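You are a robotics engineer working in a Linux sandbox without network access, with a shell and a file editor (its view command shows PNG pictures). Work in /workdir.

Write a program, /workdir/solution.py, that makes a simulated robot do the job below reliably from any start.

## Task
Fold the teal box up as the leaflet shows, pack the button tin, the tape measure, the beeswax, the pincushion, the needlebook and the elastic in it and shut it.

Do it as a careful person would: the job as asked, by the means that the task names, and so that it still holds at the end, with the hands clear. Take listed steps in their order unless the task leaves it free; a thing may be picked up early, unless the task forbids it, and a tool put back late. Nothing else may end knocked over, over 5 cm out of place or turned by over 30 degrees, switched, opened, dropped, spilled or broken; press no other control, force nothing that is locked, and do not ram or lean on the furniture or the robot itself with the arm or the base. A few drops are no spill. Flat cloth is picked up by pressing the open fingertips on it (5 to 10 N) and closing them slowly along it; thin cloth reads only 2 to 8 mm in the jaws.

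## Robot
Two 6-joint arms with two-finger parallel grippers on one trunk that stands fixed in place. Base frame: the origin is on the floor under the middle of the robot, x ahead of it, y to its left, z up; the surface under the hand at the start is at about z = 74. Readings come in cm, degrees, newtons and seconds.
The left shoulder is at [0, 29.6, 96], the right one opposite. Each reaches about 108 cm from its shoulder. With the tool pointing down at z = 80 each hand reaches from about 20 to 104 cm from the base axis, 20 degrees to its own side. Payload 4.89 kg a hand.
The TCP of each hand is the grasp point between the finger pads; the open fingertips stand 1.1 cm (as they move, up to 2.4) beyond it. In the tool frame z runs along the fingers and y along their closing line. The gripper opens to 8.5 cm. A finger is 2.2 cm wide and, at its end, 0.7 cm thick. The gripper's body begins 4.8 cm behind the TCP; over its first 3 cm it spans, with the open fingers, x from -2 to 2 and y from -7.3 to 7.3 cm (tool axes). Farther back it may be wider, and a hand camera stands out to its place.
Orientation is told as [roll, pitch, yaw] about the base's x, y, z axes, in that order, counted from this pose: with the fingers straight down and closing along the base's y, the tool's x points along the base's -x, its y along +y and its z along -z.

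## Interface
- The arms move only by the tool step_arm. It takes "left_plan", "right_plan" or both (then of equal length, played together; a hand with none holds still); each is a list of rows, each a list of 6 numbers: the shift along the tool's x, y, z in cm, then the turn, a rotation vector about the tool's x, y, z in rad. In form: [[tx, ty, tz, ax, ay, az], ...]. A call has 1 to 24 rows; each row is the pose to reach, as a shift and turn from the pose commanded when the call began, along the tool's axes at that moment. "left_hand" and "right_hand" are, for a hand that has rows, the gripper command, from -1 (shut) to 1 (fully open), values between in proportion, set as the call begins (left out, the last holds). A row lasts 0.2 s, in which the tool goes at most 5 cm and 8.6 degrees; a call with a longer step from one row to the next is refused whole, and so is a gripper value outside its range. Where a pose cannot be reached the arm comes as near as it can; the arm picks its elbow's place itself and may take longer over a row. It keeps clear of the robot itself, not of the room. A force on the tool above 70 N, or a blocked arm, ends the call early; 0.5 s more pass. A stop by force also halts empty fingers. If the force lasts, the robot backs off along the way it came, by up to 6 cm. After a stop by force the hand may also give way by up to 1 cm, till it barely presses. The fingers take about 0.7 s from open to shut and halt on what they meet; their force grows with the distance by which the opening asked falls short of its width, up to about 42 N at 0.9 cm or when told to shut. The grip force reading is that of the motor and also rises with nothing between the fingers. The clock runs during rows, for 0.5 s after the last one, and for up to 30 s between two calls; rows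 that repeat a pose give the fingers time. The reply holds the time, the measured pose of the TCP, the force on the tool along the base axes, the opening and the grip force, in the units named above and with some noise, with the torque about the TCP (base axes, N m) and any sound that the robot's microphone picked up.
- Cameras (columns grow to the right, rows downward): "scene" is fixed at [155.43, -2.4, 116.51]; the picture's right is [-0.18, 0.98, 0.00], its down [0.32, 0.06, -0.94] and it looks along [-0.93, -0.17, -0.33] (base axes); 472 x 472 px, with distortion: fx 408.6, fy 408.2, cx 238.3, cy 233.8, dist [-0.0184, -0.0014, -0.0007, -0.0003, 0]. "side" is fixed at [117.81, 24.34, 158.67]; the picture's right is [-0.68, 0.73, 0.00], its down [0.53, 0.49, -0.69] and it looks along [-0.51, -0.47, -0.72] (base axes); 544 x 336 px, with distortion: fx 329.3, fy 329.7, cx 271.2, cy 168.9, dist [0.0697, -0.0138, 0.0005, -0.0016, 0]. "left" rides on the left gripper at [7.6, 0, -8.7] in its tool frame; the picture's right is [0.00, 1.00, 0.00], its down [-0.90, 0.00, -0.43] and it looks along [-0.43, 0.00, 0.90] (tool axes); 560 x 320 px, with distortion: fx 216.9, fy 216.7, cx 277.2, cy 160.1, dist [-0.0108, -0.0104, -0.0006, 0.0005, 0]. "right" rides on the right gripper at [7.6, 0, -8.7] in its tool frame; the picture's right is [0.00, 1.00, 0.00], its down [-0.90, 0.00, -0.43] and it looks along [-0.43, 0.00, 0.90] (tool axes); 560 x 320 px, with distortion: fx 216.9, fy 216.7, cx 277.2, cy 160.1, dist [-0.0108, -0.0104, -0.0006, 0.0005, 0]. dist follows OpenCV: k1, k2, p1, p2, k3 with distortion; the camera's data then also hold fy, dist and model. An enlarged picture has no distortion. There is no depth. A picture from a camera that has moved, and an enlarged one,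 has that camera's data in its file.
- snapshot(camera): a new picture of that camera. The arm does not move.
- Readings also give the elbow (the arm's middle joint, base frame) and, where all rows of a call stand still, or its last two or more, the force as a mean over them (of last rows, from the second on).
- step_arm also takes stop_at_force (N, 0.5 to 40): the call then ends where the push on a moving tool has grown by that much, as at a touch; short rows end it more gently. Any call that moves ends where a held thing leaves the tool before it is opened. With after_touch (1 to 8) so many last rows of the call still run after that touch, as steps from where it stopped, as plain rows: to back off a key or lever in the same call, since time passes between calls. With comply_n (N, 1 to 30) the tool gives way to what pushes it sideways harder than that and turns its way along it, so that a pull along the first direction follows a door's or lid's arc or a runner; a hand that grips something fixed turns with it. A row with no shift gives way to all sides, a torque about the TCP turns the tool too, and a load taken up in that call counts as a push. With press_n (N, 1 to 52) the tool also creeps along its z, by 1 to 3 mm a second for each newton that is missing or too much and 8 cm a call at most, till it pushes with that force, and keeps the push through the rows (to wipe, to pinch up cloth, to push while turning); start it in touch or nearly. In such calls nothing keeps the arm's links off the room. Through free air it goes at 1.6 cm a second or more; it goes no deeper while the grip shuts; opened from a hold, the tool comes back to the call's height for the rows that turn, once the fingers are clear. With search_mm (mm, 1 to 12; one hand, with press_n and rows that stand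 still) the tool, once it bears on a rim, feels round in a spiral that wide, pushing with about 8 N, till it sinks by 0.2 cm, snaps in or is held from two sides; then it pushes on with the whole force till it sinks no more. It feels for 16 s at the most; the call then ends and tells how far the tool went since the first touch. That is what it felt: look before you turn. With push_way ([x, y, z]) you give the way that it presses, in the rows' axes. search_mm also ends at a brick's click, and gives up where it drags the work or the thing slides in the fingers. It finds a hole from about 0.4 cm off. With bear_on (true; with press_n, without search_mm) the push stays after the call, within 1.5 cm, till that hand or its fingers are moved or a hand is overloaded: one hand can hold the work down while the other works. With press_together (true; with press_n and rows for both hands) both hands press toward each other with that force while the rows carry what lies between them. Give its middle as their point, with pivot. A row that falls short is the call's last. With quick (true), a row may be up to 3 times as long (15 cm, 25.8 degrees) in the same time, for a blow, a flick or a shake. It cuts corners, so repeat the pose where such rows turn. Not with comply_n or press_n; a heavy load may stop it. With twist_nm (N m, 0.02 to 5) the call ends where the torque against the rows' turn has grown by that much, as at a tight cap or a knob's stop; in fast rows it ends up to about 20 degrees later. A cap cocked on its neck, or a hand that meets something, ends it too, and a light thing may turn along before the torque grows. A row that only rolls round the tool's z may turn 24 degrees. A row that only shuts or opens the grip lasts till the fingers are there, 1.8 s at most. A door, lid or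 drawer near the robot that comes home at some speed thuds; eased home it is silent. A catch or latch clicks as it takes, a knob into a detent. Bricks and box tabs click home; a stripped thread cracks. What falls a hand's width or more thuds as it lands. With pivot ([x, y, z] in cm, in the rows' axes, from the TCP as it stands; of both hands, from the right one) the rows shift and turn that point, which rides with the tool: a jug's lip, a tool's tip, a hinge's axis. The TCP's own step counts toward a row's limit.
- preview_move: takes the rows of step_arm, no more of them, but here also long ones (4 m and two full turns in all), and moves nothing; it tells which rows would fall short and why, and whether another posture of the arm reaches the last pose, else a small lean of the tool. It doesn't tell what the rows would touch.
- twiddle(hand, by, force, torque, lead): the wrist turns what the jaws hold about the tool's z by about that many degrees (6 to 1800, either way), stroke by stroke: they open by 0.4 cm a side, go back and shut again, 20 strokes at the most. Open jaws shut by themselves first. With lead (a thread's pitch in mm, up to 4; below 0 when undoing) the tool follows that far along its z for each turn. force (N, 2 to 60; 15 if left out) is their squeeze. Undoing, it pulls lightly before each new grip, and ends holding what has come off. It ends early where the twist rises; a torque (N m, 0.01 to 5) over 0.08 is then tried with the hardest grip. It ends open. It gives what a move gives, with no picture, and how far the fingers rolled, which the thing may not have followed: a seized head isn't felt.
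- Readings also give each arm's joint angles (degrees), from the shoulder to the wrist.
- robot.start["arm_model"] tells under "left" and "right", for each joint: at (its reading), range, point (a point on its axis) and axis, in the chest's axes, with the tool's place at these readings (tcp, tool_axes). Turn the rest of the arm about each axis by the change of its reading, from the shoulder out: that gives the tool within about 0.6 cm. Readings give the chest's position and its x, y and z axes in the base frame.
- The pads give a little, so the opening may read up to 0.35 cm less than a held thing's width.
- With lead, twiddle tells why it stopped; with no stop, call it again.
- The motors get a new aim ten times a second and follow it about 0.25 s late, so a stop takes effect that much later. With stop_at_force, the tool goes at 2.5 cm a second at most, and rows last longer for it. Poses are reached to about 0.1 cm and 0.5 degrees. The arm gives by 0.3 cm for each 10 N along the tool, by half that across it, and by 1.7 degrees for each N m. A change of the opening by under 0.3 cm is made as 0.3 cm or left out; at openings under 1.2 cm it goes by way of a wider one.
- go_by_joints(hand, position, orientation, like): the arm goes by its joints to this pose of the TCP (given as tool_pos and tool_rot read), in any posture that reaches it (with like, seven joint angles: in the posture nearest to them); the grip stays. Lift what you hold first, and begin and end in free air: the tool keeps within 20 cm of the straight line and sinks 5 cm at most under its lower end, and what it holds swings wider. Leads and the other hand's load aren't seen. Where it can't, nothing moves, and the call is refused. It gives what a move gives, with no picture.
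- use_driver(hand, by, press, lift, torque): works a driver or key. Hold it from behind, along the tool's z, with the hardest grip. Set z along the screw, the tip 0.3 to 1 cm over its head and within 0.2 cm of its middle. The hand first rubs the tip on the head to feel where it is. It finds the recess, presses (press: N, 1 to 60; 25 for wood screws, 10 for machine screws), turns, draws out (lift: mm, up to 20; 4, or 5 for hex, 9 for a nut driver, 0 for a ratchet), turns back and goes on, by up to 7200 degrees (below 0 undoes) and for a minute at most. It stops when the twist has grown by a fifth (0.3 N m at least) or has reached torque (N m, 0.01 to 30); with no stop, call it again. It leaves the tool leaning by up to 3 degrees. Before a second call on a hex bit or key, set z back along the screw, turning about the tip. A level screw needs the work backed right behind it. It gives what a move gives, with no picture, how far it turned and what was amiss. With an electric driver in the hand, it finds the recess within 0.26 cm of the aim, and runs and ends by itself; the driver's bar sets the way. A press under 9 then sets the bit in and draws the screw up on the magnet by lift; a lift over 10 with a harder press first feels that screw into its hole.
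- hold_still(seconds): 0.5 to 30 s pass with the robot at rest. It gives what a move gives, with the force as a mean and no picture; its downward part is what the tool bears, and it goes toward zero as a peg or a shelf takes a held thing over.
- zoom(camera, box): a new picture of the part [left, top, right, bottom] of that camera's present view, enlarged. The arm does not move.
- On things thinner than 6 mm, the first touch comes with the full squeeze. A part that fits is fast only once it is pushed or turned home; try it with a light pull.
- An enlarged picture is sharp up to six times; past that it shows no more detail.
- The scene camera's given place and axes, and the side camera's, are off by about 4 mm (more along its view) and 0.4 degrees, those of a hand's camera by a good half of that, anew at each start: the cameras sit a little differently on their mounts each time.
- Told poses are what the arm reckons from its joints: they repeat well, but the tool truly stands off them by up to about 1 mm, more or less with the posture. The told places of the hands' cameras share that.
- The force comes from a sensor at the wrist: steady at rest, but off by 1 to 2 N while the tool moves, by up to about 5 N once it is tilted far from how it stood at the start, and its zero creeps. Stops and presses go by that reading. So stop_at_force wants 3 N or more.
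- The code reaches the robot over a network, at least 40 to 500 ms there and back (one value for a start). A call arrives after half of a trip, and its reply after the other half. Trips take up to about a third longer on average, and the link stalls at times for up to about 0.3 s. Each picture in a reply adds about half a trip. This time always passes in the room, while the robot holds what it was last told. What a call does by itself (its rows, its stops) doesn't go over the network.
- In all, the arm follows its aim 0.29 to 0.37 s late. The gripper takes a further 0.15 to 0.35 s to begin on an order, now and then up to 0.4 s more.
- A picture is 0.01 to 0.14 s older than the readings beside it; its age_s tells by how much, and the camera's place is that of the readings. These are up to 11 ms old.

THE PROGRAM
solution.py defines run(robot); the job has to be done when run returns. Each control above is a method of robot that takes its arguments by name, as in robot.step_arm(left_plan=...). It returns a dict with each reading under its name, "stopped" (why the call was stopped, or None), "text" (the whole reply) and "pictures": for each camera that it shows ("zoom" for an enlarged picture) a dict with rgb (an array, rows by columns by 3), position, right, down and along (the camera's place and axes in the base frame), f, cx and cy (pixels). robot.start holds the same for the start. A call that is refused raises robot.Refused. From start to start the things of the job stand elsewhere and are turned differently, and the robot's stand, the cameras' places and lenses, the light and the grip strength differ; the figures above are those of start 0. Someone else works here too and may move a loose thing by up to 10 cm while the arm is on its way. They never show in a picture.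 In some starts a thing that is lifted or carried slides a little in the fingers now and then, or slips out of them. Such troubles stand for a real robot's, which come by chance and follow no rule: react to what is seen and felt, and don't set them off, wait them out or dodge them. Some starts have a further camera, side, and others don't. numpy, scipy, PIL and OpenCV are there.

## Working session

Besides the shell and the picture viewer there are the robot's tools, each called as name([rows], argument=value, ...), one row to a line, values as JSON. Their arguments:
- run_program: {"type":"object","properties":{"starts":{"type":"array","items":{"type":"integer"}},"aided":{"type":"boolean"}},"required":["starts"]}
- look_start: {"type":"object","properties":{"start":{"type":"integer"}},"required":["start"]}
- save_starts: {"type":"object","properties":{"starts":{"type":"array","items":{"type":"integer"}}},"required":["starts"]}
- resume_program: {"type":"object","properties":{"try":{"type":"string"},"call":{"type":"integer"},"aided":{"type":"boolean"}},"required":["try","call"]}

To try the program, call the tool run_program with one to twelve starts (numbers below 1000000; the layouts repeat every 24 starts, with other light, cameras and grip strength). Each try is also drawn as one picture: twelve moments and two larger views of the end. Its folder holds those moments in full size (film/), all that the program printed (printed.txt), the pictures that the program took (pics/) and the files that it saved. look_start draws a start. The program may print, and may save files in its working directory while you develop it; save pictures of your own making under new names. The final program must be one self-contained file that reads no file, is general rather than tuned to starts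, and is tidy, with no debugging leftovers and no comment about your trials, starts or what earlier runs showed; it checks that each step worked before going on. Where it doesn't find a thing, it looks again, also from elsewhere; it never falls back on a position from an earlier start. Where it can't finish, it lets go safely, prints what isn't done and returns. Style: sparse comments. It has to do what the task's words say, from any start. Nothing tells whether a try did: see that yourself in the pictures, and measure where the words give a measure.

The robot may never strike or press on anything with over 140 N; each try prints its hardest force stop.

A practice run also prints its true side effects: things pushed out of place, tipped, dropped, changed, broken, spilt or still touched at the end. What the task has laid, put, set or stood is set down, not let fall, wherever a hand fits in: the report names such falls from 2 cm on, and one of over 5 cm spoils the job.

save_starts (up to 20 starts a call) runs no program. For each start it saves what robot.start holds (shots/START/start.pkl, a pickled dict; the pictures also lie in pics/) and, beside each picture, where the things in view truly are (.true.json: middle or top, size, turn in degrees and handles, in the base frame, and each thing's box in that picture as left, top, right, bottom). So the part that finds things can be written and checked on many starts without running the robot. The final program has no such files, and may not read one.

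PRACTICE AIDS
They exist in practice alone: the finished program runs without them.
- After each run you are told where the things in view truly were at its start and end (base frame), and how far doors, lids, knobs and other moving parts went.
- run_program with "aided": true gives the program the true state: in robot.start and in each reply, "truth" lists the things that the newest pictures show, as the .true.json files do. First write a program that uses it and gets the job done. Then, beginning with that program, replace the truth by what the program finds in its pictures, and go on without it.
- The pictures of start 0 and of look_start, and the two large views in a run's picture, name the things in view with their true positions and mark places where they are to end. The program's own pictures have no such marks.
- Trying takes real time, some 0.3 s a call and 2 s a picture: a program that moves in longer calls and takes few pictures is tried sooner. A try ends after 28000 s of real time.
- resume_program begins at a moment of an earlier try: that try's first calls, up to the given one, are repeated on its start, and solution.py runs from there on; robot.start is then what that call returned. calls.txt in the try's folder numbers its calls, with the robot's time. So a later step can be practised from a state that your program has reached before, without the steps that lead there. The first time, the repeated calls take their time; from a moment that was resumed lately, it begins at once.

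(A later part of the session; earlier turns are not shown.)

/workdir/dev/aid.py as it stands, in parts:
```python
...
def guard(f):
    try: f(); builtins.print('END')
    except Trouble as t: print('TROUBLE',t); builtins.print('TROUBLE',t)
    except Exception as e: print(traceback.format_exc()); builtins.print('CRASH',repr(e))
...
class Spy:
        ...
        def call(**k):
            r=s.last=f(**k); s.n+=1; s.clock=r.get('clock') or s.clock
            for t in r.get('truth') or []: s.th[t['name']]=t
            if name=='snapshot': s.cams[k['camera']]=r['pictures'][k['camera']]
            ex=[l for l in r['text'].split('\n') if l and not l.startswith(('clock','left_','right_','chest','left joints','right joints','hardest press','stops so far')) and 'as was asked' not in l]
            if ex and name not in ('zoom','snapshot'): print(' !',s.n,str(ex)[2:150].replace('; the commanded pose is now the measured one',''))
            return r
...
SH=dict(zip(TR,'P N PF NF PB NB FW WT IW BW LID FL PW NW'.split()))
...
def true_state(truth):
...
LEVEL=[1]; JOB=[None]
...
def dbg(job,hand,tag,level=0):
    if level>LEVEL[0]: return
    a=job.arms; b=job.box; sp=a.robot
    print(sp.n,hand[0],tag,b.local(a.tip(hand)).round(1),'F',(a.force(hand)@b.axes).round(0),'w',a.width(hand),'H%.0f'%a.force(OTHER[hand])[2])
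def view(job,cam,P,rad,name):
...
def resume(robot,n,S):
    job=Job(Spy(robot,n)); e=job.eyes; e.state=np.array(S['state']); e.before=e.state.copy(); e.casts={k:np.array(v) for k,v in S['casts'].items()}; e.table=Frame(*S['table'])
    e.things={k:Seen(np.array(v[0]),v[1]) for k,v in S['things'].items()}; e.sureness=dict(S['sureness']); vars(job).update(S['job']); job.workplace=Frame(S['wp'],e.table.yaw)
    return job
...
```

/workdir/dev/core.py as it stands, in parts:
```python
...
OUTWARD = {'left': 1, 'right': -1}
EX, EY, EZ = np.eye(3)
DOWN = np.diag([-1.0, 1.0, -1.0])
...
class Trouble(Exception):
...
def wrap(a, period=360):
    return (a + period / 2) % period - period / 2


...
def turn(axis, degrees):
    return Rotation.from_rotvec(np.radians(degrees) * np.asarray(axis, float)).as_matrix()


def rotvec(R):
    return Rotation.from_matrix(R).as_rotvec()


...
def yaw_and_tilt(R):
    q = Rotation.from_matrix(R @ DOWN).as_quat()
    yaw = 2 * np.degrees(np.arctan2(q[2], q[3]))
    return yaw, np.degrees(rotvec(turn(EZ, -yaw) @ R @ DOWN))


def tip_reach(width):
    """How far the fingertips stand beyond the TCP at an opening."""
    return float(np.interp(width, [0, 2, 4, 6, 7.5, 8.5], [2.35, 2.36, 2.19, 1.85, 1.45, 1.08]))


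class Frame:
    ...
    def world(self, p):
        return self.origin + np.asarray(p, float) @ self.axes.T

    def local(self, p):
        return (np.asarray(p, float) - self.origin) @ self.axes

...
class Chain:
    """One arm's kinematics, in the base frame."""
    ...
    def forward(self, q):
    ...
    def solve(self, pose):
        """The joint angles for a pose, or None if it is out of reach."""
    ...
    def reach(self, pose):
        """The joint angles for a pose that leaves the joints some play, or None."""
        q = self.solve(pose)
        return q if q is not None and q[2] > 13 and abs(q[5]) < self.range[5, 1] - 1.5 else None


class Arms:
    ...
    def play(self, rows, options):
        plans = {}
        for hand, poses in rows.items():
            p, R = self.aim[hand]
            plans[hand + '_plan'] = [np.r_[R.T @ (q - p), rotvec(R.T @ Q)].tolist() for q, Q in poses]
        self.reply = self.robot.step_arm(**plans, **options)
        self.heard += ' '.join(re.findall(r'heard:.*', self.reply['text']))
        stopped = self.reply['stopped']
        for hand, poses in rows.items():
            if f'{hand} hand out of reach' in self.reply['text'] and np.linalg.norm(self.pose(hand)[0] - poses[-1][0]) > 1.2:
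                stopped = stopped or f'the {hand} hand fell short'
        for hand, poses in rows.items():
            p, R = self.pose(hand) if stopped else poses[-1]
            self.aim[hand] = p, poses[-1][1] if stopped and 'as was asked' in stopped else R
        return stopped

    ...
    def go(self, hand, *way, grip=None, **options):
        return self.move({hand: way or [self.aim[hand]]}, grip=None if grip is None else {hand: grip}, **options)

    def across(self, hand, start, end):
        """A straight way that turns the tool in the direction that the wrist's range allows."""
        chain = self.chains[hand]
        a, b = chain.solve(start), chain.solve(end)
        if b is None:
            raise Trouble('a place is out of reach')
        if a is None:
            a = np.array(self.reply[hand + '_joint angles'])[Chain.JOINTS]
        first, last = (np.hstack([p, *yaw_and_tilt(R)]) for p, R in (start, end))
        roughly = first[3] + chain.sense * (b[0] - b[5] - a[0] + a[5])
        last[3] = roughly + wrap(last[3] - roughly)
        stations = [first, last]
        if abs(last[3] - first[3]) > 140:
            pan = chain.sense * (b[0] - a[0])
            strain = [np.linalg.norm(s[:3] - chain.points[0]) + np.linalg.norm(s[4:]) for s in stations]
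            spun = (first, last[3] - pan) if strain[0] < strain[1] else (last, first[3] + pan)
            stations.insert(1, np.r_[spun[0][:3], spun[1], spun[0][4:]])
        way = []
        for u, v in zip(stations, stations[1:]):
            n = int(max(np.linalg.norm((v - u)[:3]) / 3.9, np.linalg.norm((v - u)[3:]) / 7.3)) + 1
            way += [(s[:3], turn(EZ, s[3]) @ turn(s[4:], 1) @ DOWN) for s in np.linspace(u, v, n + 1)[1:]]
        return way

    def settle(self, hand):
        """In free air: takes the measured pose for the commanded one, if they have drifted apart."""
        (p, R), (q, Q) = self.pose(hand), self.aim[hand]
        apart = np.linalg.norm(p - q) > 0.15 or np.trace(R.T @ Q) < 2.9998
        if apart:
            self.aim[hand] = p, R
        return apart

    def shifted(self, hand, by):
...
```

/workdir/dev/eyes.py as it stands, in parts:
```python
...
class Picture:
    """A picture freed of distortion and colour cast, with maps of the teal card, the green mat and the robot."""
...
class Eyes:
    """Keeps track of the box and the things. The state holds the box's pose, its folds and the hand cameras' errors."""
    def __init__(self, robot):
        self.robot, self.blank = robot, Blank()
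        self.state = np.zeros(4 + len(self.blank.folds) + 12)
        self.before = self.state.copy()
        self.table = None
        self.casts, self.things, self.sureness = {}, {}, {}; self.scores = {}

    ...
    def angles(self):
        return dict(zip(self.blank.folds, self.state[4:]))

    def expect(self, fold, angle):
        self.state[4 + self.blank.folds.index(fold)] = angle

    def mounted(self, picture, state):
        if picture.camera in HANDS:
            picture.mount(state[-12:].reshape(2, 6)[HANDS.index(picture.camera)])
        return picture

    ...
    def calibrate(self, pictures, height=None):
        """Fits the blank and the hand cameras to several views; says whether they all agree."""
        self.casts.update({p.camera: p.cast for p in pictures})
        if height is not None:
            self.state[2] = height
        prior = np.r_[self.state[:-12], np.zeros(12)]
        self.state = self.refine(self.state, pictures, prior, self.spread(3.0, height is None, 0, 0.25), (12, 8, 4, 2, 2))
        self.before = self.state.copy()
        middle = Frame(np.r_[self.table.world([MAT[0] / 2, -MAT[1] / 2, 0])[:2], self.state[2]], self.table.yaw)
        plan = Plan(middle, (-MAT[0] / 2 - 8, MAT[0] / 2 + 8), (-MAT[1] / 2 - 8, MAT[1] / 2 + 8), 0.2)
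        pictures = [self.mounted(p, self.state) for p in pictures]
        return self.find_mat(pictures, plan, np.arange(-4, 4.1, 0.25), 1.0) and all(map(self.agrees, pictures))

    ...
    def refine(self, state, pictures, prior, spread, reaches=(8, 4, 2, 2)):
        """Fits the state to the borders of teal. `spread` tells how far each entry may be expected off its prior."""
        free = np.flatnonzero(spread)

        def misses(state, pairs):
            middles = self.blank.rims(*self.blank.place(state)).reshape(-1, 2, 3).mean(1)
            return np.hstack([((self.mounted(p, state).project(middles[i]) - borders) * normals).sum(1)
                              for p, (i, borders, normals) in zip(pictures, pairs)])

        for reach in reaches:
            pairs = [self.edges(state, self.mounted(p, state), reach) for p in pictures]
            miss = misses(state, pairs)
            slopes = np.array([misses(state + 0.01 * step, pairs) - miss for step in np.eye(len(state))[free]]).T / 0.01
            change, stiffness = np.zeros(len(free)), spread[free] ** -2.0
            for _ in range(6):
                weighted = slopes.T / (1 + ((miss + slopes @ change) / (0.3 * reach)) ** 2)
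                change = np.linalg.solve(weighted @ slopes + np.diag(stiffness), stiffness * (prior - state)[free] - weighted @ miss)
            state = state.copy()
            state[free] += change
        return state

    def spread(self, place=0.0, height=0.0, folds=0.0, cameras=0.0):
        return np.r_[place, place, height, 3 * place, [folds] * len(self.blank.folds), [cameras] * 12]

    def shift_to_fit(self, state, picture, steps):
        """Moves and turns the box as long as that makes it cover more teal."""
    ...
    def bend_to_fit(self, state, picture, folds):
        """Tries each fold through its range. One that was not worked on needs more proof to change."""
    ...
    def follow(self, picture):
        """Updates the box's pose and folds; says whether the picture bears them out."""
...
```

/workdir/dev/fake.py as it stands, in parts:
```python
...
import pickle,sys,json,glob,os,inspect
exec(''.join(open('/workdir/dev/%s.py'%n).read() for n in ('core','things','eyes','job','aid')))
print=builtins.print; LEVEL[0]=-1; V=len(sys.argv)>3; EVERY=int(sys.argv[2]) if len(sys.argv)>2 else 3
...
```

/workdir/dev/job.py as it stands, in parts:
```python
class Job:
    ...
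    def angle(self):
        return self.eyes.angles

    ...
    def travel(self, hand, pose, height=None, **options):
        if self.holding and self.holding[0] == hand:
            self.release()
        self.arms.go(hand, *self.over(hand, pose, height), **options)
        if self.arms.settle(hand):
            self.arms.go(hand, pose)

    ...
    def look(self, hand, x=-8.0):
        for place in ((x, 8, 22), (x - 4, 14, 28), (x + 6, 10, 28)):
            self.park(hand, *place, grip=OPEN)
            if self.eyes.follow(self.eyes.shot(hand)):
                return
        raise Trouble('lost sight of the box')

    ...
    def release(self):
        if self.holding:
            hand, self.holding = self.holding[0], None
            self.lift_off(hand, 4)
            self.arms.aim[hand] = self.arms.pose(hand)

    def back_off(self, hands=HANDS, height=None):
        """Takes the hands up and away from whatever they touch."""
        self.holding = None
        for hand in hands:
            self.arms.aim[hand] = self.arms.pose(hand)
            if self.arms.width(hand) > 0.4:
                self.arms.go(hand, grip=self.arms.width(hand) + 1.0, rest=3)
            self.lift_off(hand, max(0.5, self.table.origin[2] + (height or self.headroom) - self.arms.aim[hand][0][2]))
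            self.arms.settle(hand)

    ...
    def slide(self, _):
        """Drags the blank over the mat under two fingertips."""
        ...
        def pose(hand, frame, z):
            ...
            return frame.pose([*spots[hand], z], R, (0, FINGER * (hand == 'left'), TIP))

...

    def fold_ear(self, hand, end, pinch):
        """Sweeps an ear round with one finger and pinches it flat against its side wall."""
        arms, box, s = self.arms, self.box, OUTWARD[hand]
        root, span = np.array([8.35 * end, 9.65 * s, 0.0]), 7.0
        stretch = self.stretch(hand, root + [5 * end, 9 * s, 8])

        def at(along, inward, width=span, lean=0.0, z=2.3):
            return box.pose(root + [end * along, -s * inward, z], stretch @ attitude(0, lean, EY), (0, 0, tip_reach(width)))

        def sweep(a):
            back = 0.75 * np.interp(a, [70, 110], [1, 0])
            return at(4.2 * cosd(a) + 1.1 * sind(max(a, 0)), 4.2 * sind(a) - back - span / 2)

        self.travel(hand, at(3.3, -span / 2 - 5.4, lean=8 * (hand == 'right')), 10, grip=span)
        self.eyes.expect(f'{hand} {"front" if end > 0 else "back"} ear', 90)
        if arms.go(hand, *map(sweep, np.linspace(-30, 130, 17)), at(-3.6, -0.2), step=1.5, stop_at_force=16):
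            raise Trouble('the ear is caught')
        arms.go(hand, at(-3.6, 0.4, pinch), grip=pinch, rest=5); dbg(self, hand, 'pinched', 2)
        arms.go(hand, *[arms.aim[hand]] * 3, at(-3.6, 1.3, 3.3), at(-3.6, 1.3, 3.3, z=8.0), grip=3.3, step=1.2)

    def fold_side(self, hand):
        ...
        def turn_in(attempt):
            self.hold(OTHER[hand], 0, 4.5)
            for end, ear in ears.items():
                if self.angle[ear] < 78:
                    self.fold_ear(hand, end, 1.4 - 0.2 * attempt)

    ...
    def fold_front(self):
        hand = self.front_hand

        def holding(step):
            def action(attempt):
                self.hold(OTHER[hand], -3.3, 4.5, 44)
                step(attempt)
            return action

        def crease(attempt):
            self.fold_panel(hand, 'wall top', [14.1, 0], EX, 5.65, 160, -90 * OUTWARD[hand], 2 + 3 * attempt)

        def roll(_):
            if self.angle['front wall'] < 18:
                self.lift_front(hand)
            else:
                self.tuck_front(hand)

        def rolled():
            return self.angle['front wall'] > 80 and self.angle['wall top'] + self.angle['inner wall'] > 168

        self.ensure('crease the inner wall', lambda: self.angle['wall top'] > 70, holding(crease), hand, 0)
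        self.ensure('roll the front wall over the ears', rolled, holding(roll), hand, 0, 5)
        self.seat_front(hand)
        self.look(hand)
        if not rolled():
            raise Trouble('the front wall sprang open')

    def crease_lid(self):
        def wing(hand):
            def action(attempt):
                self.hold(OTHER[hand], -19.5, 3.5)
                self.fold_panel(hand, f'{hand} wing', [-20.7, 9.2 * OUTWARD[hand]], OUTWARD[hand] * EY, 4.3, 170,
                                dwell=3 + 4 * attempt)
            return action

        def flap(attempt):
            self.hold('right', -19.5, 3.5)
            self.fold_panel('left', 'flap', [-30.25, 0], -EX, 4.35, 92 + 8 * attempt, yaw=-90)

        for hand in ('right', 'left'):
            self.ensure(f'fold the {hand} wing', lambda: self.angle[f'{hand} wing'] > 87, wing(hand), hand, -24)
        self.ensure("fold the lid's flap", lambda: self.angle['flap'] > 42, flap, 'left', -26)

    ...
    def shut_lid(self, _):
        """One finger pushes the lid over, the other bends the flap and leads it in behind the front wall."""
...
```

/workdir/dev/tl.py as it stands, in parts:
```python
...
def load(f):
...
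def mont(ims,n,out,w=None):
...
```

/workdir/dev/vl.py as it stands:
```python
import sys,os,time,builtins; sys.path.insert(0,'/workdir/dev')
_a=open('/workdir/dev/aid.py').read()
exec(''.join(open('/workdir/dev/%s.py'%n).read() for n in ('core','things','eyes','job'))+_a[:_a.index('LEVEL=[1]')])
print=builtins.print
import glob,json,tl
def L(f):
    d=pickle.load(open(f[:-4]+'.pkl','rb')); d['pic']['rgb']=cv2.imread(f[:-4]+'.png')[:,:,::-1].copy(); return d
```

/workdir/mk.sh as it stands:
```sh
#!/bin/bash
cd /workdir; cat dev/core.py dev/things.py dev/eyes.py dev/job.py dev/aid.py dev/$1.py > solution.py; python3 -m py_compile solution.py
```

```bash
cd /workdir
python3 - <<'P'
import re
def sub(f,a,b):
    s=open(f).read(); assert s.count(a)==1,(f,a,s.count(a)); open(f,'w').write(s.replace(a,b))
s=open('dev/core.py').read()
i=s.index('    def across('); j=s.index('    def settle(')
s=s[:i]+'''    def across(self, hand, start, end):
        """The straight way between two poses or, where the arm or its wrist cannot follow that, the way of the joints."""
        chain = self.chains[hand]
        a, b = chain.solve(start), chain.solve(end)
        if b is None:
            raise Trouble('a place is out of reach')
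        if a is None:
            a = np.array(self.reply[hand + '_joint angles'])[Chain.JOINTS]
        first, last = (np.hstack([p, *yaw_and_tilt(R)]) for p, R in (start, end))
        roughly = first[3] + chain.sense * (b[0] - b[5] - a[0] + a[5])
        last[3] = roughly + wrap(last[3] - roughly)
        n = int(max(np.linalg.norm((last - first)[:3]) / 3.9, np.linalg.norm((last - first)[3:]) / 7.3)) + 1
        way = [(s[:3], turn(EZ, s[3]) @ turn(s[4:], 1) @ DOWN) for s in np.linspace(first, last, n + 1)[1:]]
        if abs(last[3] - first[3]) < 200 and all(chain.reach(pose) is not None for pose in way[1:-1:2]):
            return way
        shares = np.linspace(0, 1, n + 2)[1:-1]
        poses = [chain.forward(a + (b - a) * t)[:2] for t in shares]
        return [(np.r_[p[:2], first[2] + (last[2] - first[2]) * t], R) for t, (p, R) in zip(shares, poses)] + [end]

'''+s[j:]
open('dev/core.py','w').write(s)
sub('dev/core.py','''            if f'{hand} hand out of reach' in self.reply['text'] and np.linalg.norm(self.pose(hand)[0] - poses[-1][0]) > 1.2:
''','''            if f'{hand} hand out of reach' in self.reply['text'] and apart(self.pose(hand), poses[-1], 1.2, 4):
''')
sub('dev/core.py','''        (p, R), (q, Q) = self.pose(hand), self.aim[hand]
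        apart = np.linalg.norm(p - q) > 0.15 or np.trace(R.T @ Q) < 2.9998
        if apart:
            self.aim[hand] = p, R
        return apart
''','''        drifted = apart(self.pose(hand), self.aim[hand], 0.15, 0.8)
        if drifted:
            self.aim[hand] = self.pose(hand)
        return drifted
''')
sub('dev/core.py','''def tip_reach(''','''def apart(one, other, distance, angle):
    return np.linalg.norm(one[0] - other[0]) > distance or np.linalg.norm(rotvec(one[1].T @ other[1])) > np.radians(angle)


def tip_reach(''')
sub('dev/job.py','''        """Takes the hands up and away from whatever they touch."""
        self.holding = None
        for hand in hands:
''','''        """Takes the hands up and away from whatever they touch, the one that holds the box last."""
        holder, self.holding = self.holding and self.holding[0], None
        for hand in sorted(hands, key=lambda h: h == holder):
''')
sub('dev/job.py','''    def fold_ear(self''','''    def start_ear(self, hand, end):
        """Turns an ear part of the way between the jaws, which keep its wall from tipping in and its tip off the floor."""
        arms, box, s = self.arms, self.box, OUTWARD[hand]
        root = np.array([8.35 * end, 9.65 * s, 0.0])
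        stretch = self.stretch(hand, root + [3 * end, 2 * s, 8])

        def at(angle, z=1.7, lean=9.0):
            wall, ear = turn(EX, -s * lean), turn(EZ, -s * end * angle)
            return box.pose(root + wall @ ear @ [3.4 * end, 0, z], wall @ ear @ stretch @ DOWN)

        self.travel(hand, at(-15, 2.2, 2), 10, grip=6.4)
        arms.go(hand, at(-15, lean=5), grip=1.4, rest=3)
        arms.go(hand, at(-10), grip=0.8, rest=2)
        arms.go(hand, *map(at, range(-5, 70, 6)), *map(at, range(60, 35, -7))); dbg(self, hand, 'turned', 2)
        arms.go(hand, at(39), at(39), at(39, 7.5), grip=3.4, step=1.5)

    def fold_ear(self''')
sub('dev/job.py','''        self.travel(hand, at(3.3, -span / 2 - 5.4, lean=8 * (hand == 'right')), 10, grip=span)
        self.eyes.expect(f'{hand} {"front" if end > 0 else "back"} ear', 90)
        if arms.go(hand, *map(sweep, np.linspace(-30, 130, 17)), at(-3.6, -0.2), step=1.5, stop_at_force=16):
''','''        self.travel(hand, sweep(-10), 10, grip=span)
        if arms.go(hand, *map(sweep, range(0, 131, 10)), at(-3.6, -0.2), step=1.5, stop_at_force=16):
''')
sub('dev/job.py','''                if self.angle[ear] < 78:
                    self.fold_ear''','''                now = self.angle[ear]
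                if now < 78:
                    self.eyes.expect(ear, 90)
                    if now < 30:
                        self.start_ear(hand, end)
                    self.fold_ear''')
sub('dev/job.py','''            raise Trouble('the front wall sprang open')
''','''            raise Trouble('the front wall sprang open')
        self.eyes.lock([name for name in self.angle if 'lid' not in name and name.split()[-1] not in ('flap', 'wing') and name != 'back wall'])
''')
P
grep -n "for k in folds\|folds = np.arange\|def expect" dev/eyes.py; python3 - <<'P'
import sys; sys.path.insert(0,'/workdir/dev')
from vl import *
import collections
A=collections.defaultdict(list)
for s in (1,7,13,10,3):
  for f in sorted(glob.glob('/workdir/runs/048_start%d/L*.pkl'%s)):
    d=pickle.load(open(f,'rb'))
    if d['tag']!='look' or int(f[-7:-4])<200: continue
    b,a=true_state(d['truth'])
    for k,v in a.items(): A[k].append(v)
for k,v in A.items(): print(k,np.percentile(v,[0,25,50,75,100]))
P
```

```text
223:    def expect(self, fold, angle):
344:        for k in folds:
356:        folds = np.arange(4, len(self.state) - 12)
left side [89.2 89.3 89.3 90.9 91. ]
right side [89.2 90.8 90.8 91.1 91.2]
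left front ear [89.6 89.6 89.6 89.6 89.6]
right front ear [89.6 89.6 89.6 89.6 89.6]
right back ear [89.4 89.4 89.9 90.5 91.6]
front wall [89.5 89.5 89.5 89.5 89.5]
wall top [89.5 90.9 91.5 93.2 94.3]
inner wall [85.4 86.  87.8 88.3 89.7]
left back ear [88.2 88.9 89.5 90.  90.1]
back wall [-0.1 -0.1  0.  87.7 87.7]
lid [ 0.   0.1 52.9 93.4 93.9]
right wing [ 89.1   89.62  90.3   98.3  101.4 ]
left wing [ 0.  94.5 95.5 95.9 96.3]
flap [-51.3  -38.47   0.    36.45  48.9 ]
```

```bash
cd /workdir; cat > dev/ed.py <<'E'
def sub(f,a,b):
    f='/workdir/dev/'+f+'.py'; s=open(f).read(); assert s.count(a)==1,(f,a,s.count(a)); open(f,'w').write(s.replace(a,b))
def between(f,a,b,new):
    f='/workdir/dev/'+f+'.py'; s=open(f).read(); i=s.index(a); j=s.index(b,i+1) if b else len(s); open(f,'w').write(s[:i]+new+s[j:])
E
cat > dev/emb.py <<'E'
# emb.py out run:call[:Scall] ...  -> SS={clock:(n,S)} for resumed experiments
import sys,pickle,numpy as np,glob
def pl(v):
    if isinstance(v,dict): return {k:pl(x) for k,x in v.items()}
    if isinstance(v,(tuple,list)): return tuple(pl(x) for x in v)
    if isinstance(v,(np.ndarray,np.generic)): return np.round(v,4).tolist()
    return v
SS={}
for a in sys.argv[1:]:
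    a=a.split(':'); r,n=a[0],int(a[1]); m=int(a[2]) if len(a)>2 else n
    clock=[float(l.split()[1]) for l in open(f'/workdir/runs/{r}/calls.txt') if l.split()[0]==str(n)][0]
    SS[clock]=(n,pl(pickle.load(open(f'/workdir/runs/{r}/S{m:03d}.pkl','rb'))))
open('/workdir/dev/ss.py','w').write('SS='+repr(SS)+'\ndef pickup(robot):\n    k=min(SS,key=lambda c:abs(c-robot.start["clock"])); return resume(robot,*SS[k])\n')
E
sed -i 's#dev/aid.py dev/\$1.py#dev/aid.py dev/ss.py dev/$1.py#' mk.sh
cd dev; python3 - <<'P'
from ed import *
between('job',"        self.eyes.lock([name","\n\n    def crease_lid","        self.eyes.lock_tray()")
sub('job','def start_ear(self, hand, end):','def start_ear(self, hand, end, now):')
sub('job','''        self.travel(hand, at(-15, 2.2, 2), 10, grip=6.4)
        arms.go(hand, at(-15, lean=5), grip=1.4, rest=3)
        arms.go(hand, at(-10), grip=0.8, rest=2)
        arms.go(hand, *map(at, range(-5, 70, 6))''','''        first = now if now > 4 else -18
        self.travel(hand, at(first, 2.2, 2), 10, grip=6.4)
        arms.go(hand, at(first, lean=5), grip=1.4, rest=3)
        arms.go(hand, at(first + 5), grip=0.8, rest=2)
        arms.go(hand, *map(at, np.arange(first + 10, 70, 6))''')
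sub('job','self.start_ear(hand, end)','self.start_ear(hand, end, now)')
sub('eyes','''    def mounted(self''','''    def lock_tray(self):
        """From here on, the walls that hold each other are taken as square."""
        self.loose = [f for f in self.loose if f.endswith(('back wall', 'lid', 'flap', 'wing'))]
        for fold in set(self.blank.folds) - set(self.loose):
            self.expect(fold, 90)

    def mounted(self''')
sub('eyes',"        self.table = None\n","        self.loose = list(self.blank.folds)\n        self.table = None\n")
between('eyes',"        folds = np.arange(4, len","        return state\n\n    def follow",'''        folds = 4 + np.array([self.blank.folds.index(f) for f in self.loose])
        state = self.bend_to_fit(self.state, picture, folds[(self.state != self.before)[folds]])
        state = self.shift_to_fit(state, picture, (2, 0.8, 0.3))
        for _ in range(2):
            state = self.bend_to_fit(state, picture, folds)
            spread = self.spread(place=0.5)
            spread[folds[np.abs(state[folds]) >= 5]] = 3.0
            state = self.refine(state, [picture], state, spread, (3, 2))
''')
sub('eyes','''    def spread(self, place=0.0, height=0.0, folds=0.0, cameras=0.0):
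        return np.r_[place, place, height, 3 * place, [folds] * len(self.blank.folds), [cameras] * 12]''','''    def spread(self, place, height=0.0, cameras=0.0):
        return np.r_[place, place, height, 3 * place, np.zeros(len(self.blank.folds)), [cameras] * 12]''')
sub('eyes','self.spread(3.0, height is None, 0, 0.25)','self.spread(3.0, height is None, 0.25)')
sub('aid',"vars(job).update(S['job']);","vars(job).update(S['job']); e.state[6]>80 and e.lock_tray();")
P
cat > t13.py <<'E'
# re-track the saved looks with the tray locked
from vl import *
class R: pass
for s in sys.argv[1:]:
  for f in sorted(glob.glob('/workdir/runs/%s/L*.pkl'%s)):
    d=L(f)
    if d['tag']!='look' or d['before'][6]<80: continue
    e=Eyes(R()); e.state=d['state'].copy(); e.lock_tray(); e.before=d['before'].copy(); e.table=Frame(*d['table'])
    p=e.mounted(Picture(d['pic'],d['cam'],d['cast']),e.state); ok=e.follow(p); b,a=true_state(d['truth'])
    print(s[4:],f[-7:-4],ok,e.wrong[-1],b.local(e.box.origin)[:2].round(2),'%.1f'%(e.box.yaw-b.yaw),' '.join('%s=%.0f(%.0f)'%(SH[k],v,a[k]) for k,v in e.angles.items() if abs(v-a.get(k,v))>5))
E
python3 t13.py 048_start1 048_start10 048_start7; for s in 0 17 3; do python3 fake.py $s; done
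```

```text
start1 133 True 0.015 [-0.09 -0.01] 0.1 
start1 147 True 0.01 [-0.03  0.05] 0.1 
start1 163 True 0.0 [ 0.05 -0.1 ] -0.3 
start1 171 True 0.0 [ 0.13 -0.13] -0.3 
start1 186 True 0.023 [-0.18  0.03] 0.8 
start1 206 True 0.028 [0.1  0.07] 0.3 
start1 225 True 0.067 [ 0.14 -0.34] -0.2 
start1 244 True 0.072 [ 0.13 -0.33] -0.2 
start1 260 True 0.071 [ 0.14 -0.37] -0.2 
start1 279 True 0.069 [ 0.14 -0.34] -0.2 
start1 296 True 0.076 [ 0.16 -0.34] -0.3 
start1 318 True 0.016 [0.03 0.06] -0.2 LID=89(94)
start10 160 True 0.002 [-0.09  0.12] 0.2 
start10 177 True 0.0 [-0.18 -0.03] 0.0 
start10 186 True 0.002 [-0.17  0.02] 0.1 
start10 202 True 0.001 [-0.2   0.05] -0.1 
start10 211 True 0.0 [-0.06  0.08] -0.0 
start10 225 True 0.0 [-0.04  0.07] 0.0 
start10 245 True 0.003 [-0.07  0.02] 0.1 
start10 260 True 0.002 [-0.07  0.02] 0.1 
start10 278 True 0.002 [-0.1   0.06] 0.0 
start10 293 True 0.003 [-0.06 -0.03] 0.1 
start10 308 True 0.002 [-0.09 -0.  ] 0.0 
start10 314 True 0.003 [-0.07  0.  ] 0.1 
start10 336 True 0.002 [-0.06  0.06] 0.1 
start10 357 False 0.149 [-1.05 -1.  ] -1.5 BW=90(55) LID=90(56) FL=90(-51)
start10 359 False 0.18 [-1.07 -1.  ] -1.2 LID=90(53) FL=90(-51)
start7 180 True 0.004 [0.07 0.14] 0.5 
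start7 195 True 0.001 [-0.05  0.2 ] 0.2 
start7 205 True 0.0 [0.04 0.22] 0.5 
start7 219 True 0.0 [-0.1   0.15] 0.2 
start7 227 True 0.0 [0.05 0.16] 0.2 
start7 241 True 0.001 [0.11 0.21] 0.2 
start7 264 True 0.0 [ 0.09 -0.09] 0.3 
start7 293 True 0.001 [ 0.11 -0.15] 0.2 
start7 311 True 0.0 [ 0.09 -0.1 ] 0.2 
start7 326 True 0.0 [ 0.08 -0.11] 0.2 
start7 341 True 0.003 [ 0.1  -0.11] 0.2 
start7 356 True 0.001 [ 0.1  -0.11] 0.2 
start7 378 True 0.0 [0.09 0.13] 0.2 
time 587 calls 226
travel<lift_edge<fold_panel                   leaflet 2.6 arms 4.0 elbow 56 unreachable 0
lift_edge<fold_panel<wall                     leaflet 3.1 arms 7.7 elbow 97 unreachable 0
fold_panel<wall<fold_side                     leaflet 2.7 arms 3.8 elbow 95 unreachable 0
tuck_front<roll<fold_front                    leaflet 14.6 arms 2.0 elbow 34 unreachable 0
lift_off<tuck_front<roll                      leaflet 17.9 arms 3.6 elbow 83 unreachable 0
fold_panel<crease_lid                         leaflet 3.2 arms 3.4 elbow 99 unreachable 0
lift_edge<fold_panel<flap                     leaflet 31.1 arms 2.9 elbow 99 unreachable 0
fold_panel<flap<crease_lid                    leaflet 31.2 arms 2.1 elbow 99 unreachable 0
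shut_lid                                      leaflet 17.3 arms 3.4 elbow 56 unreachable 0
lift_off<shut_lid                             leaflet 17.7 arms 3.7 elbow 99 unreachable 0
time 595 calls 227
travel<hover<park                             leaflet 10.3 arms 2.6 elbow 24 unreachable 0
travel<lift_edge<fold_panel                   leaflet 5.1 arms 3.1 elbow 54 unreachable 0
fold_panel<wall<fold_side                     leaflet 5.6 arms 3.8 elbow 55 unreachable 0
tuck_front<roll<fold_front                    leaflet 28.3 arms 2.1 elbow 95 unreachable 0
lift_off<tuck_front<roll                      leaflet 29.2 arms 2.5 elbow 99 unreachable 0
fold_panel<crease_lid                         leaflet 7.3 arms 3.4 elbow 99 unreachable 0
lift_edge<fold_panel<flap                     leaflet 32.1 arms 2.9 elbow 99 unreachable 0
fold_panel<flap<crease_lid                    leaflet 32.0 arms 2.1 elbow 99 unreachable 0
travel<hold_corner<shut_lid                   leaflet 3.4 arms 11.8 elbow 32 unreachable 0
hold_corner<shut_lid                          leaflet 3.1 arms 15.9 elbow 42 unreachable 0
shut_lid                                      leaflet 10.5 arms 3.4 elbow 99 unreachable 0
lift_off<release<back_up                      leaflet 5.4 arms 3.8 elbow 40 unreachable 0
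time 586 calls 226
travel<lift_edge<fold_panel                   leaflet 2.5 arms 4.0 elbow 52 unreachable 0
lift_edge<fold_panel<wall                     leaflet 3.1 arms 7.7 elbow 97 unreachable 0
fold_panel<wall<fold_side                     leaflet 2.4 arms 3.8 elbow 95 unreachable 0
tuck_front<roll<fold_front                    leaflet 14.5 arms 2.1 elbow 34 unreachable 0
lift_off<tuck_front<roll                      leaflet 17.4 arms 2.5 elbow 82 unreachable 0
fold_panel<crease_lid                         leaflet 3.6 arms 3.4 elbow 99 unreachable 0
lift_edge<fold_panel<flap                     leaflet 31.2 arms 2.8 elbow 99 unreachable 0
fold_panel<flap<crease_lid                    leaflet 31.3 arms 2.1 elbow 99 unreachable 0
shut_lid                                      leaflet 17.3 arms 3.4 elbow 56 unreachable 0
```

```bash
cd /workdir; python3 dev/emb.py 048_start17:84 048_start10:336; cat > dev/x6.py <<'E'
_dbg=dbg
def dbg2(job,hand,tag,level=0):
    r=view(job,'scene',job.box.world([6,0,7]),9,tag); b,a=true_state(r['truth'])
    _dbg(job,hand,tag+' '+' '.join('%s=%.0f'%(SH[k],v) for k,v in a.items() if SH[k] in ('BW','LID','FL','PW','NW'))+(' box%s'%job.box.local(b.origin)[:2].round(2) if b else ''))
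def run(robot):
    job=pickup(robot); LEVEL[0]=2
    def A():
        job.fold_side('right'); job.release()
        job.workplace=Frame(job.workplace.world([0,1.5,0]),job.workplace.yaw+3)
        job.slide(0); job.look('right',-14)
    def B():
        globals()['dbg']=dbg2
        job.shut_lid(0); job.look('right')
    guard(A if job.arms.robot.n<100 else B)
E
./mk.sh x6
```

```text
(no output)
```

resume_program(try="048_start17", call=84, aided=true)

```text
start 17: the program ran to its end; ended at 357 s after 63 calls; force stops 0; side effects: none; picture: runs/049_start17/film.png
truly, at the start (base frame, cm): teal box middle [60.7, 26.5, 74.3], turned 103.0 degrees; button tin middle [101.1, 43.2, 75.9], turned -135.0 degrees; teal box inside top [60.5, 26.5, 74.4], turned 103.0 degrees; tape measure middle [88.4, 43.2, 75.8], turned -135.0 degrees; beeswax middle [88.4, 55.9, 75.8], turned -135.0 degrees; pincushion middle [94.7, 36.8, 75.9], turned -135.0 degrees; needlebook middle [94.8, 49.5, 75.8], turned -131.0 degrees; elastic middle [82.0, 49.5, 75.8], turned -138.0 degrees; teal box left lid wing middle [41.4, 10.4, 74.3], turned to 0.0 degrees (shut 90.0, open 0.0); teal box left back ear middle [52.6, 12.0, 74.3], turned to 0.0 degrees (shut 90.0, open 0.0); teal box right side middle [57.9, 38.5, 74.3], turned to 0.0 degrees (shut 90.0, open 0.0); teal box right back ear middle [46.9, 35.9, 74.3], turned to 0.0 degrees (shut 90.0, open 0.0); teal box lid middle [39.2, 21.5, 74.3], turned to -0.0 degrees (shut 90.0, open 0.0); teal box back wall middle [49.7, 23.9, 74.3], turned to -0.0 degrees (shut 90.0, open 0.0); teal box right front ear middle [68.8, 41.1, 74.3], turned to -0.0 degrees (shut 90.0, open 0.0); teal box left side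 middle [63.5, 14.6, 74.3], turned to -0.0 degrees (shut 90.0, open 0.0)
truly, at the end (base frame, cm): teal box middle [52.1, 28.5, 74.3], turned 133.0 degrees; button tin middle [101.1, 43.2, 75.9], turned -135.0 degrees; teal box inside top [52.0, 28.4, 74.4], turned 133.0 degrees; tape measure middle [88.4, 43.2, 75.8], turned -135.0 degrees; beeswax middle [88.4, 55.9, 75.8], turned -135.0 degrees; pincushion middle [94.7, 36.8, 75.9], turned -135.0 degrees; needlebook middle [94.8, 49.5, 75.8], turned -131.0 degrees; elastic middle [82.0, 49.5, 75.8], turned -138.0 degrees; teal box left back ear middle [50.8, 17.8, 77.2], turned to 90.9 degrees (shut 90.0, open 0.0); teal box right side middle [45.2, 35.9, 76.9], turned to 79.1 degrees (shut 90.0, open 0.0); teal box right front ear middle [53.3, 39.5, 77.4], turned to 89.6 degrees (shut 90.0, open 0.0); teal box back wall middle [43.9, 20.8, 74.3], turned to -0.0 degrees (shut 90.0, open 0.0); teal box right back ear middle [41.1, 28.1, 77.4], turned to 88.9 degrees (shut 90.0, open 0.0); teal box left side middle [58.9, 21.3, 76.9], turned to 85.3 degrees (shut 90.0, open 0.0); teal box left lid wing middle [43.4, 4.9, 74.3], turned to 0.1 degrees (shut 90.0, open 0.0); teal box lid middle [36.0, 13.4, 74.3], turned to 0.0 degrees (shut 90.0, open 0.0)
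truly, parts that move: teal box left lid wing turns from 90 (shut) to 0 (open) degrees: 0 at the start, 0 to 0.1 on the way, 0.1 at the end; teal box left back ear turns from 90 (shut) to 0 (open) degrees: 0 at the start, -54.6 to 169.9 on the way, 90.9 at the end; teal box right side turns from 90 (shut) to 0 (open) degrees: 0 at the start, -1.1 to 153.7 on the way, 79.1 at the end; teal box right back ear turns from 90 (shut) to 0 (open) degrees: 0 at the start, -54.5 to 166.7 on the way, 88.9 at the end; teal box lid turns from 90 (shut) to 0 (open) degrees: -0 at the start, -0 to -0 on the way, 0 at the end; teal box back wall turns from 90 (shut) to 0 (open) degrees: -0 at the start, -0 to -0 on the way, -0 at the end; teal box right front ear turns from 90 (shut) to 0 (open) degrees: -0 at the start, -54.5 to 166.6 on the way, 89.6 at the end; teal box left side turns from 90 (shut) to 0 (open) degrees: -0 at the start, -0 to 153.8 on the way, 85.3 at the end
END
```

resume_program(try="048_start10", call=336, aided=true)

```text
start 10: the program ran to its end; ended at 800 s after 28 calls; force stops 0; side effects: kit box flap is still touched; picture: runs/050_start10/film.png
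truly, at the start (base frame, cm): teal box middle [63.1, -15.2, 74.3], turned 66.0 degrees; button tin middle [102.0, -31.0, 75.9], turned 180.0 degrees; teal box inside top [63.0, -15.1, 74.4], turned 66.0 degrees; tape measure middle [93.0, -22.0, 75.8], turned 180.0 degrees; beeswax middle [102.0, -13.0, 75.8], turned 180.0 degrees; pincushion middle [93.0, -31.0, 75.9], turned 180.0 degrees; needlebook middle [102.0, -22.1, 75.8], turned -176.0 degrees; elastic middle [93.0, -13.0, 75.8], turned 177.0 degrees; helicopter leaflet middle [48.0, -48.9, 87.3], turned 0.0 degrees; lower rotor middle [62.5, -62.3, 74.7], turned 0.0 degrees; teal box right lid wing middle [47.1, 4.1, 74.3], turned to 0.0 degrees (shut 90.0, open 0.0); teal box right back ear middle [57.8, 0.6, 74.3], turned to 0.0 degrees (shut 90.0, open 0.0); helicopter frame middle [56.5, -68.5, 75.8], turned 0.0 degrees; teal box left front ear middle [68.5, -31.0, 74.3], turned to -0.0 degrees (shut 90.0, open 0.0); box leaflet middle [91.0, -47.1, 87.3], turned 180.0 degrees; teal box right side middle [68.1, -3.9, 74.3], turned to 0.0 degrees (shut 90.0, open 0.0)
truly, at the end (base frame, cm): teal box middle [59.7, -4.8, 74.3], turned 94.0 degrees; button tin middle [63.6, -11.1, 75.4], turned -180.0 degrees; teal box inside top [59.6, -4.8, 74.4], turned 94.0 degrees; tape measure middle [58.8, -5.8, 75.3], turned 180.0 degrees; beeswax middle [63.1, 1.3, 75.3], turned -139.0 degrees; pincushion middle [63.9, -4.6, 75.4], turned -102.0 degrees; needlebook middle [55.9, -10.2, 75.3], turned 57.0 degrees; elastic middle [55.2, -1.6, 75.3], turned -177.0 degrees; teal box lid flap middle [52.9, -5.3, 95.7], turned to -51.7 degrees (shut 90.0, open 0.0); teal box left lid wing middle [53.7, -14.4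, 85.8], turned to 90.5 degrees (shut 90.0, open 0.0); teal box lid middle [51.0, -5.4, 86.2], turned to 56.2 degrees (shut 90.0, open 0.0); teal box right lid wing middle [52.4, 3.7, 85.8], turned to 94.8 degrees (shut 90.0, open 0.0); teal box left back ear middle [51.9, -12.1, 76.9], turned to 89.4 degrees (shut 90.0, open 0.0); teal box back wall middle [49.6, -5.5, 76.5], turned to 55.2 degrees (shut 90.0, open 0.0); teal box left side middle [60.4, -14.4, 76.9], turned to 90.8 degrees (shut 90.0, open 0.0); teal box right back ear middle [50.8, 1.3, 76.9], turned to 88.2 degrees (shut 90.0, open 0.0)
truly, parts that move: teal box right lid wing turns from 90 (shut) to 0 (open) degrees: 0 at the start, -2.9 to 167.1 on the way, 94.8 at the end; teal box right back ear turns from 90 (shut) to 0 (open) degrees: 0 at the start, -42.1 to 169.2 on the way, 88.2 at the end; teal box left front ear turns from 90 (shut) to 0 (open) degrees: -0 at the start, -70.5 to 171 on the way, 89.6 at the end; teal box right side turns from 90 (shut) to 0 (open) degrees: 0 at the start, -1.1 to 150.4 on the way, 89.4 at the end; teal box back wall turns from 90 (shut) to 0 (open) degrees: -0 at the start, -0.1 to 90.5 on the way, 55.2 at the end; teal box lid turns from 90 (shut) to 0 (open) degrees: -0 at the start, -0.8 to 93.4 on the way, 56.2 at the end; teal box lid flap turns from 90 (shut) to 0 (open) degrees: 0 at the start, -106.6 to 97 on the way, -51.7 at the end; teal box front wall turns from 90 (shut) to 0 (open) degrees: -0 at the start, -0 to 90.6 on the way, 89.5 at the end
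END
```

```bash
cd /workdir; for d in $(ls runs | tail -2); do echo == $d; cut -c1-200 runs/$d/log.txt; done
```

```text
== 049_start17
88 r turned [11.1 -7.8  2. ] F [ 0. -1. -1.] w 0.79 H31
turn in the right ears: the ear is caught
97 t232  0.00 [35.5 -9.1] -8.6 P=88 PF=89 PB=89 N=94 NF=95 NB=-27 
101 l slide [3.  1.4 0.5] F [0. 2. 6.] w 0.0 H10
101 r slide [-22.   -1.1   0.3] F [-2. -2. 10.] w 0.0 H6
107 t255  0.00 [36.3 -8.8] -2.7  
111 l slide [3.2 1.4 0.4] F [-0.  2.  8.] w 0.0 H9
111 r slide [-22.   -1.    0.3] F [-2. -1.  9.] w 0.0 H8
116 t274  0.00 [36.2 -8.6] -1.8  
120 l hold [0.1 3.4 0.7] F [-1.  2. 34.] w 0.0 H-1
124 r turned [-11.   -7.8   1.9] F [-0. -1. -1.] w 0.84 H32
128 r pinched [-4.8 -9.3  2.3] F [-2. -1. -1.] w 1.15 H32
131 t314  0.00 [36.2 -8.8] -2.2 N=90 NF=54 NB=92 
134 r pinched [ 4.7 -9.1  2.2] F [-1.  2. -1.] w 1.01 H32
137 t332  0.00 [36.2 -8.7] -1.9 N=86 NF=90 
142 l slide [3.  1.4 0.4] F [-0.  2.  8.] w 0.0 H11
142 r slide [-22.   -1.    0.3] F [-3. -1. 11.] w 0.0 H8
147 t356  0.00 [36.2 -8.6] -1.6 P=79 
== 050_start10
344 l hold LID=-1 FL=49 NW=90 box[-0.03  0.49] [ 8.5 10.5  5.2] F [-2. 11. 20.] w 0.0 H-0
348 r lid60 LID=62 FL=-55 PW=95 box[-0.05  0.33] [ 7.  -0.  12.6] F [-3. -3.  3.] w 8.47 H22
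354 r flap104 BW=87 LID=75 FL=-51 box[0.35 0.53] [ 4.7 -0.1  9.5] F [ 3. -1.  2.] w 4.44 H0
356 r in BW=87 LID=86 FL=-53 box[0.32 0.57] [5.2 0.  6.8] F [ 3. -1.  1.] w 4.44 H0
359 r shut BW=88 LID=93 FL=-107 box[0.32 0.57] [ 5.5 -0.   6.1] F [ 1. -1.  1.] w 4.49 H0
364 t799  0.07 [38.  -6.6] 4.2 FW=90 WT=90 IW=90 BW=66(55) LID=48(56) FL=93(-52) P=90 PF=90 PB=90 PW=100(95) N=90 NF=90 NB=90 NW=92 ERR [-0.93  0.11] -0.1
```

```bash
cd /workdir; sed -n 85,98p runs/049_start17/calls.txt | tr '\n' ';'; echo; sed -n 337,350p runs/050_start10/calls.txt | tr '\n' ';'; ls runs/050_start10/*.png runs/050_start10/film runs/049_start17/film; python3 - <<'P'
import sys; sys.path.insert(0,'dev')
from tl import *
F=sorted(glob.glob('runs/050_start10/v*.png'))[:3]+['runs/049_start17/L097.png']
mont([cv2.imread(f) for f in F],2,'dev/a.png',600)
P
```

```text
85 202.4 s step_arm;86 204.1 s step_arm;87 205.6 s step_arm;88 209.9 s step_arm;89 212.5 s step_arm;90 215.0 s step_arm;91 219.6 s step_arm;92 221.7 s step_arm;93 223.7 s step_arm;94 226.0 s step_arm;95 229.7 s step_arm;96 231.6 s step_arm;97 231.8 s snapshot;98 236.7 s step_arm;
337 752.0 s step_arm;338 752.9 s step_arm;339 756.7 s step_arm;340 758.0 s step_arm;341 759.1 s step_arm;342 759.9 s step_arm;343 760.0 s snapshot;344 760.1 s zoom;345 761.8 s step_arm;346 767.2 s step_arm;347 768.5 s step_arm;348 768.6 s zoom;349 769.9 s step_arm;350 773.1 s step_arm;runs/050_start10/L364.png
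runs/050_start10/film.png
runs/050_start10/v344.png
runs/050_start10/v348.png
runs/050_start10/v354.png
runs/050_start10/v356.png
runs/050_start10/v359.png

runs/049_start17/film:
00_0s.png
01_21s.png
02_49s.png
03_67s.png
04_87s.png
05_118s.png
06_143s.png
07_180s.png
08_215s.png
09_255s.png
10_319s.png
11_357s.png

runs/050_start10/film:
00_0s.png
01_28s.png
02_70s.png
03_97s.png
04_127s.png
05_193s.png
06_244s.png
07_340s.png
08_427s.png
09_529s.png
10_728s.png
11_800s.png
```

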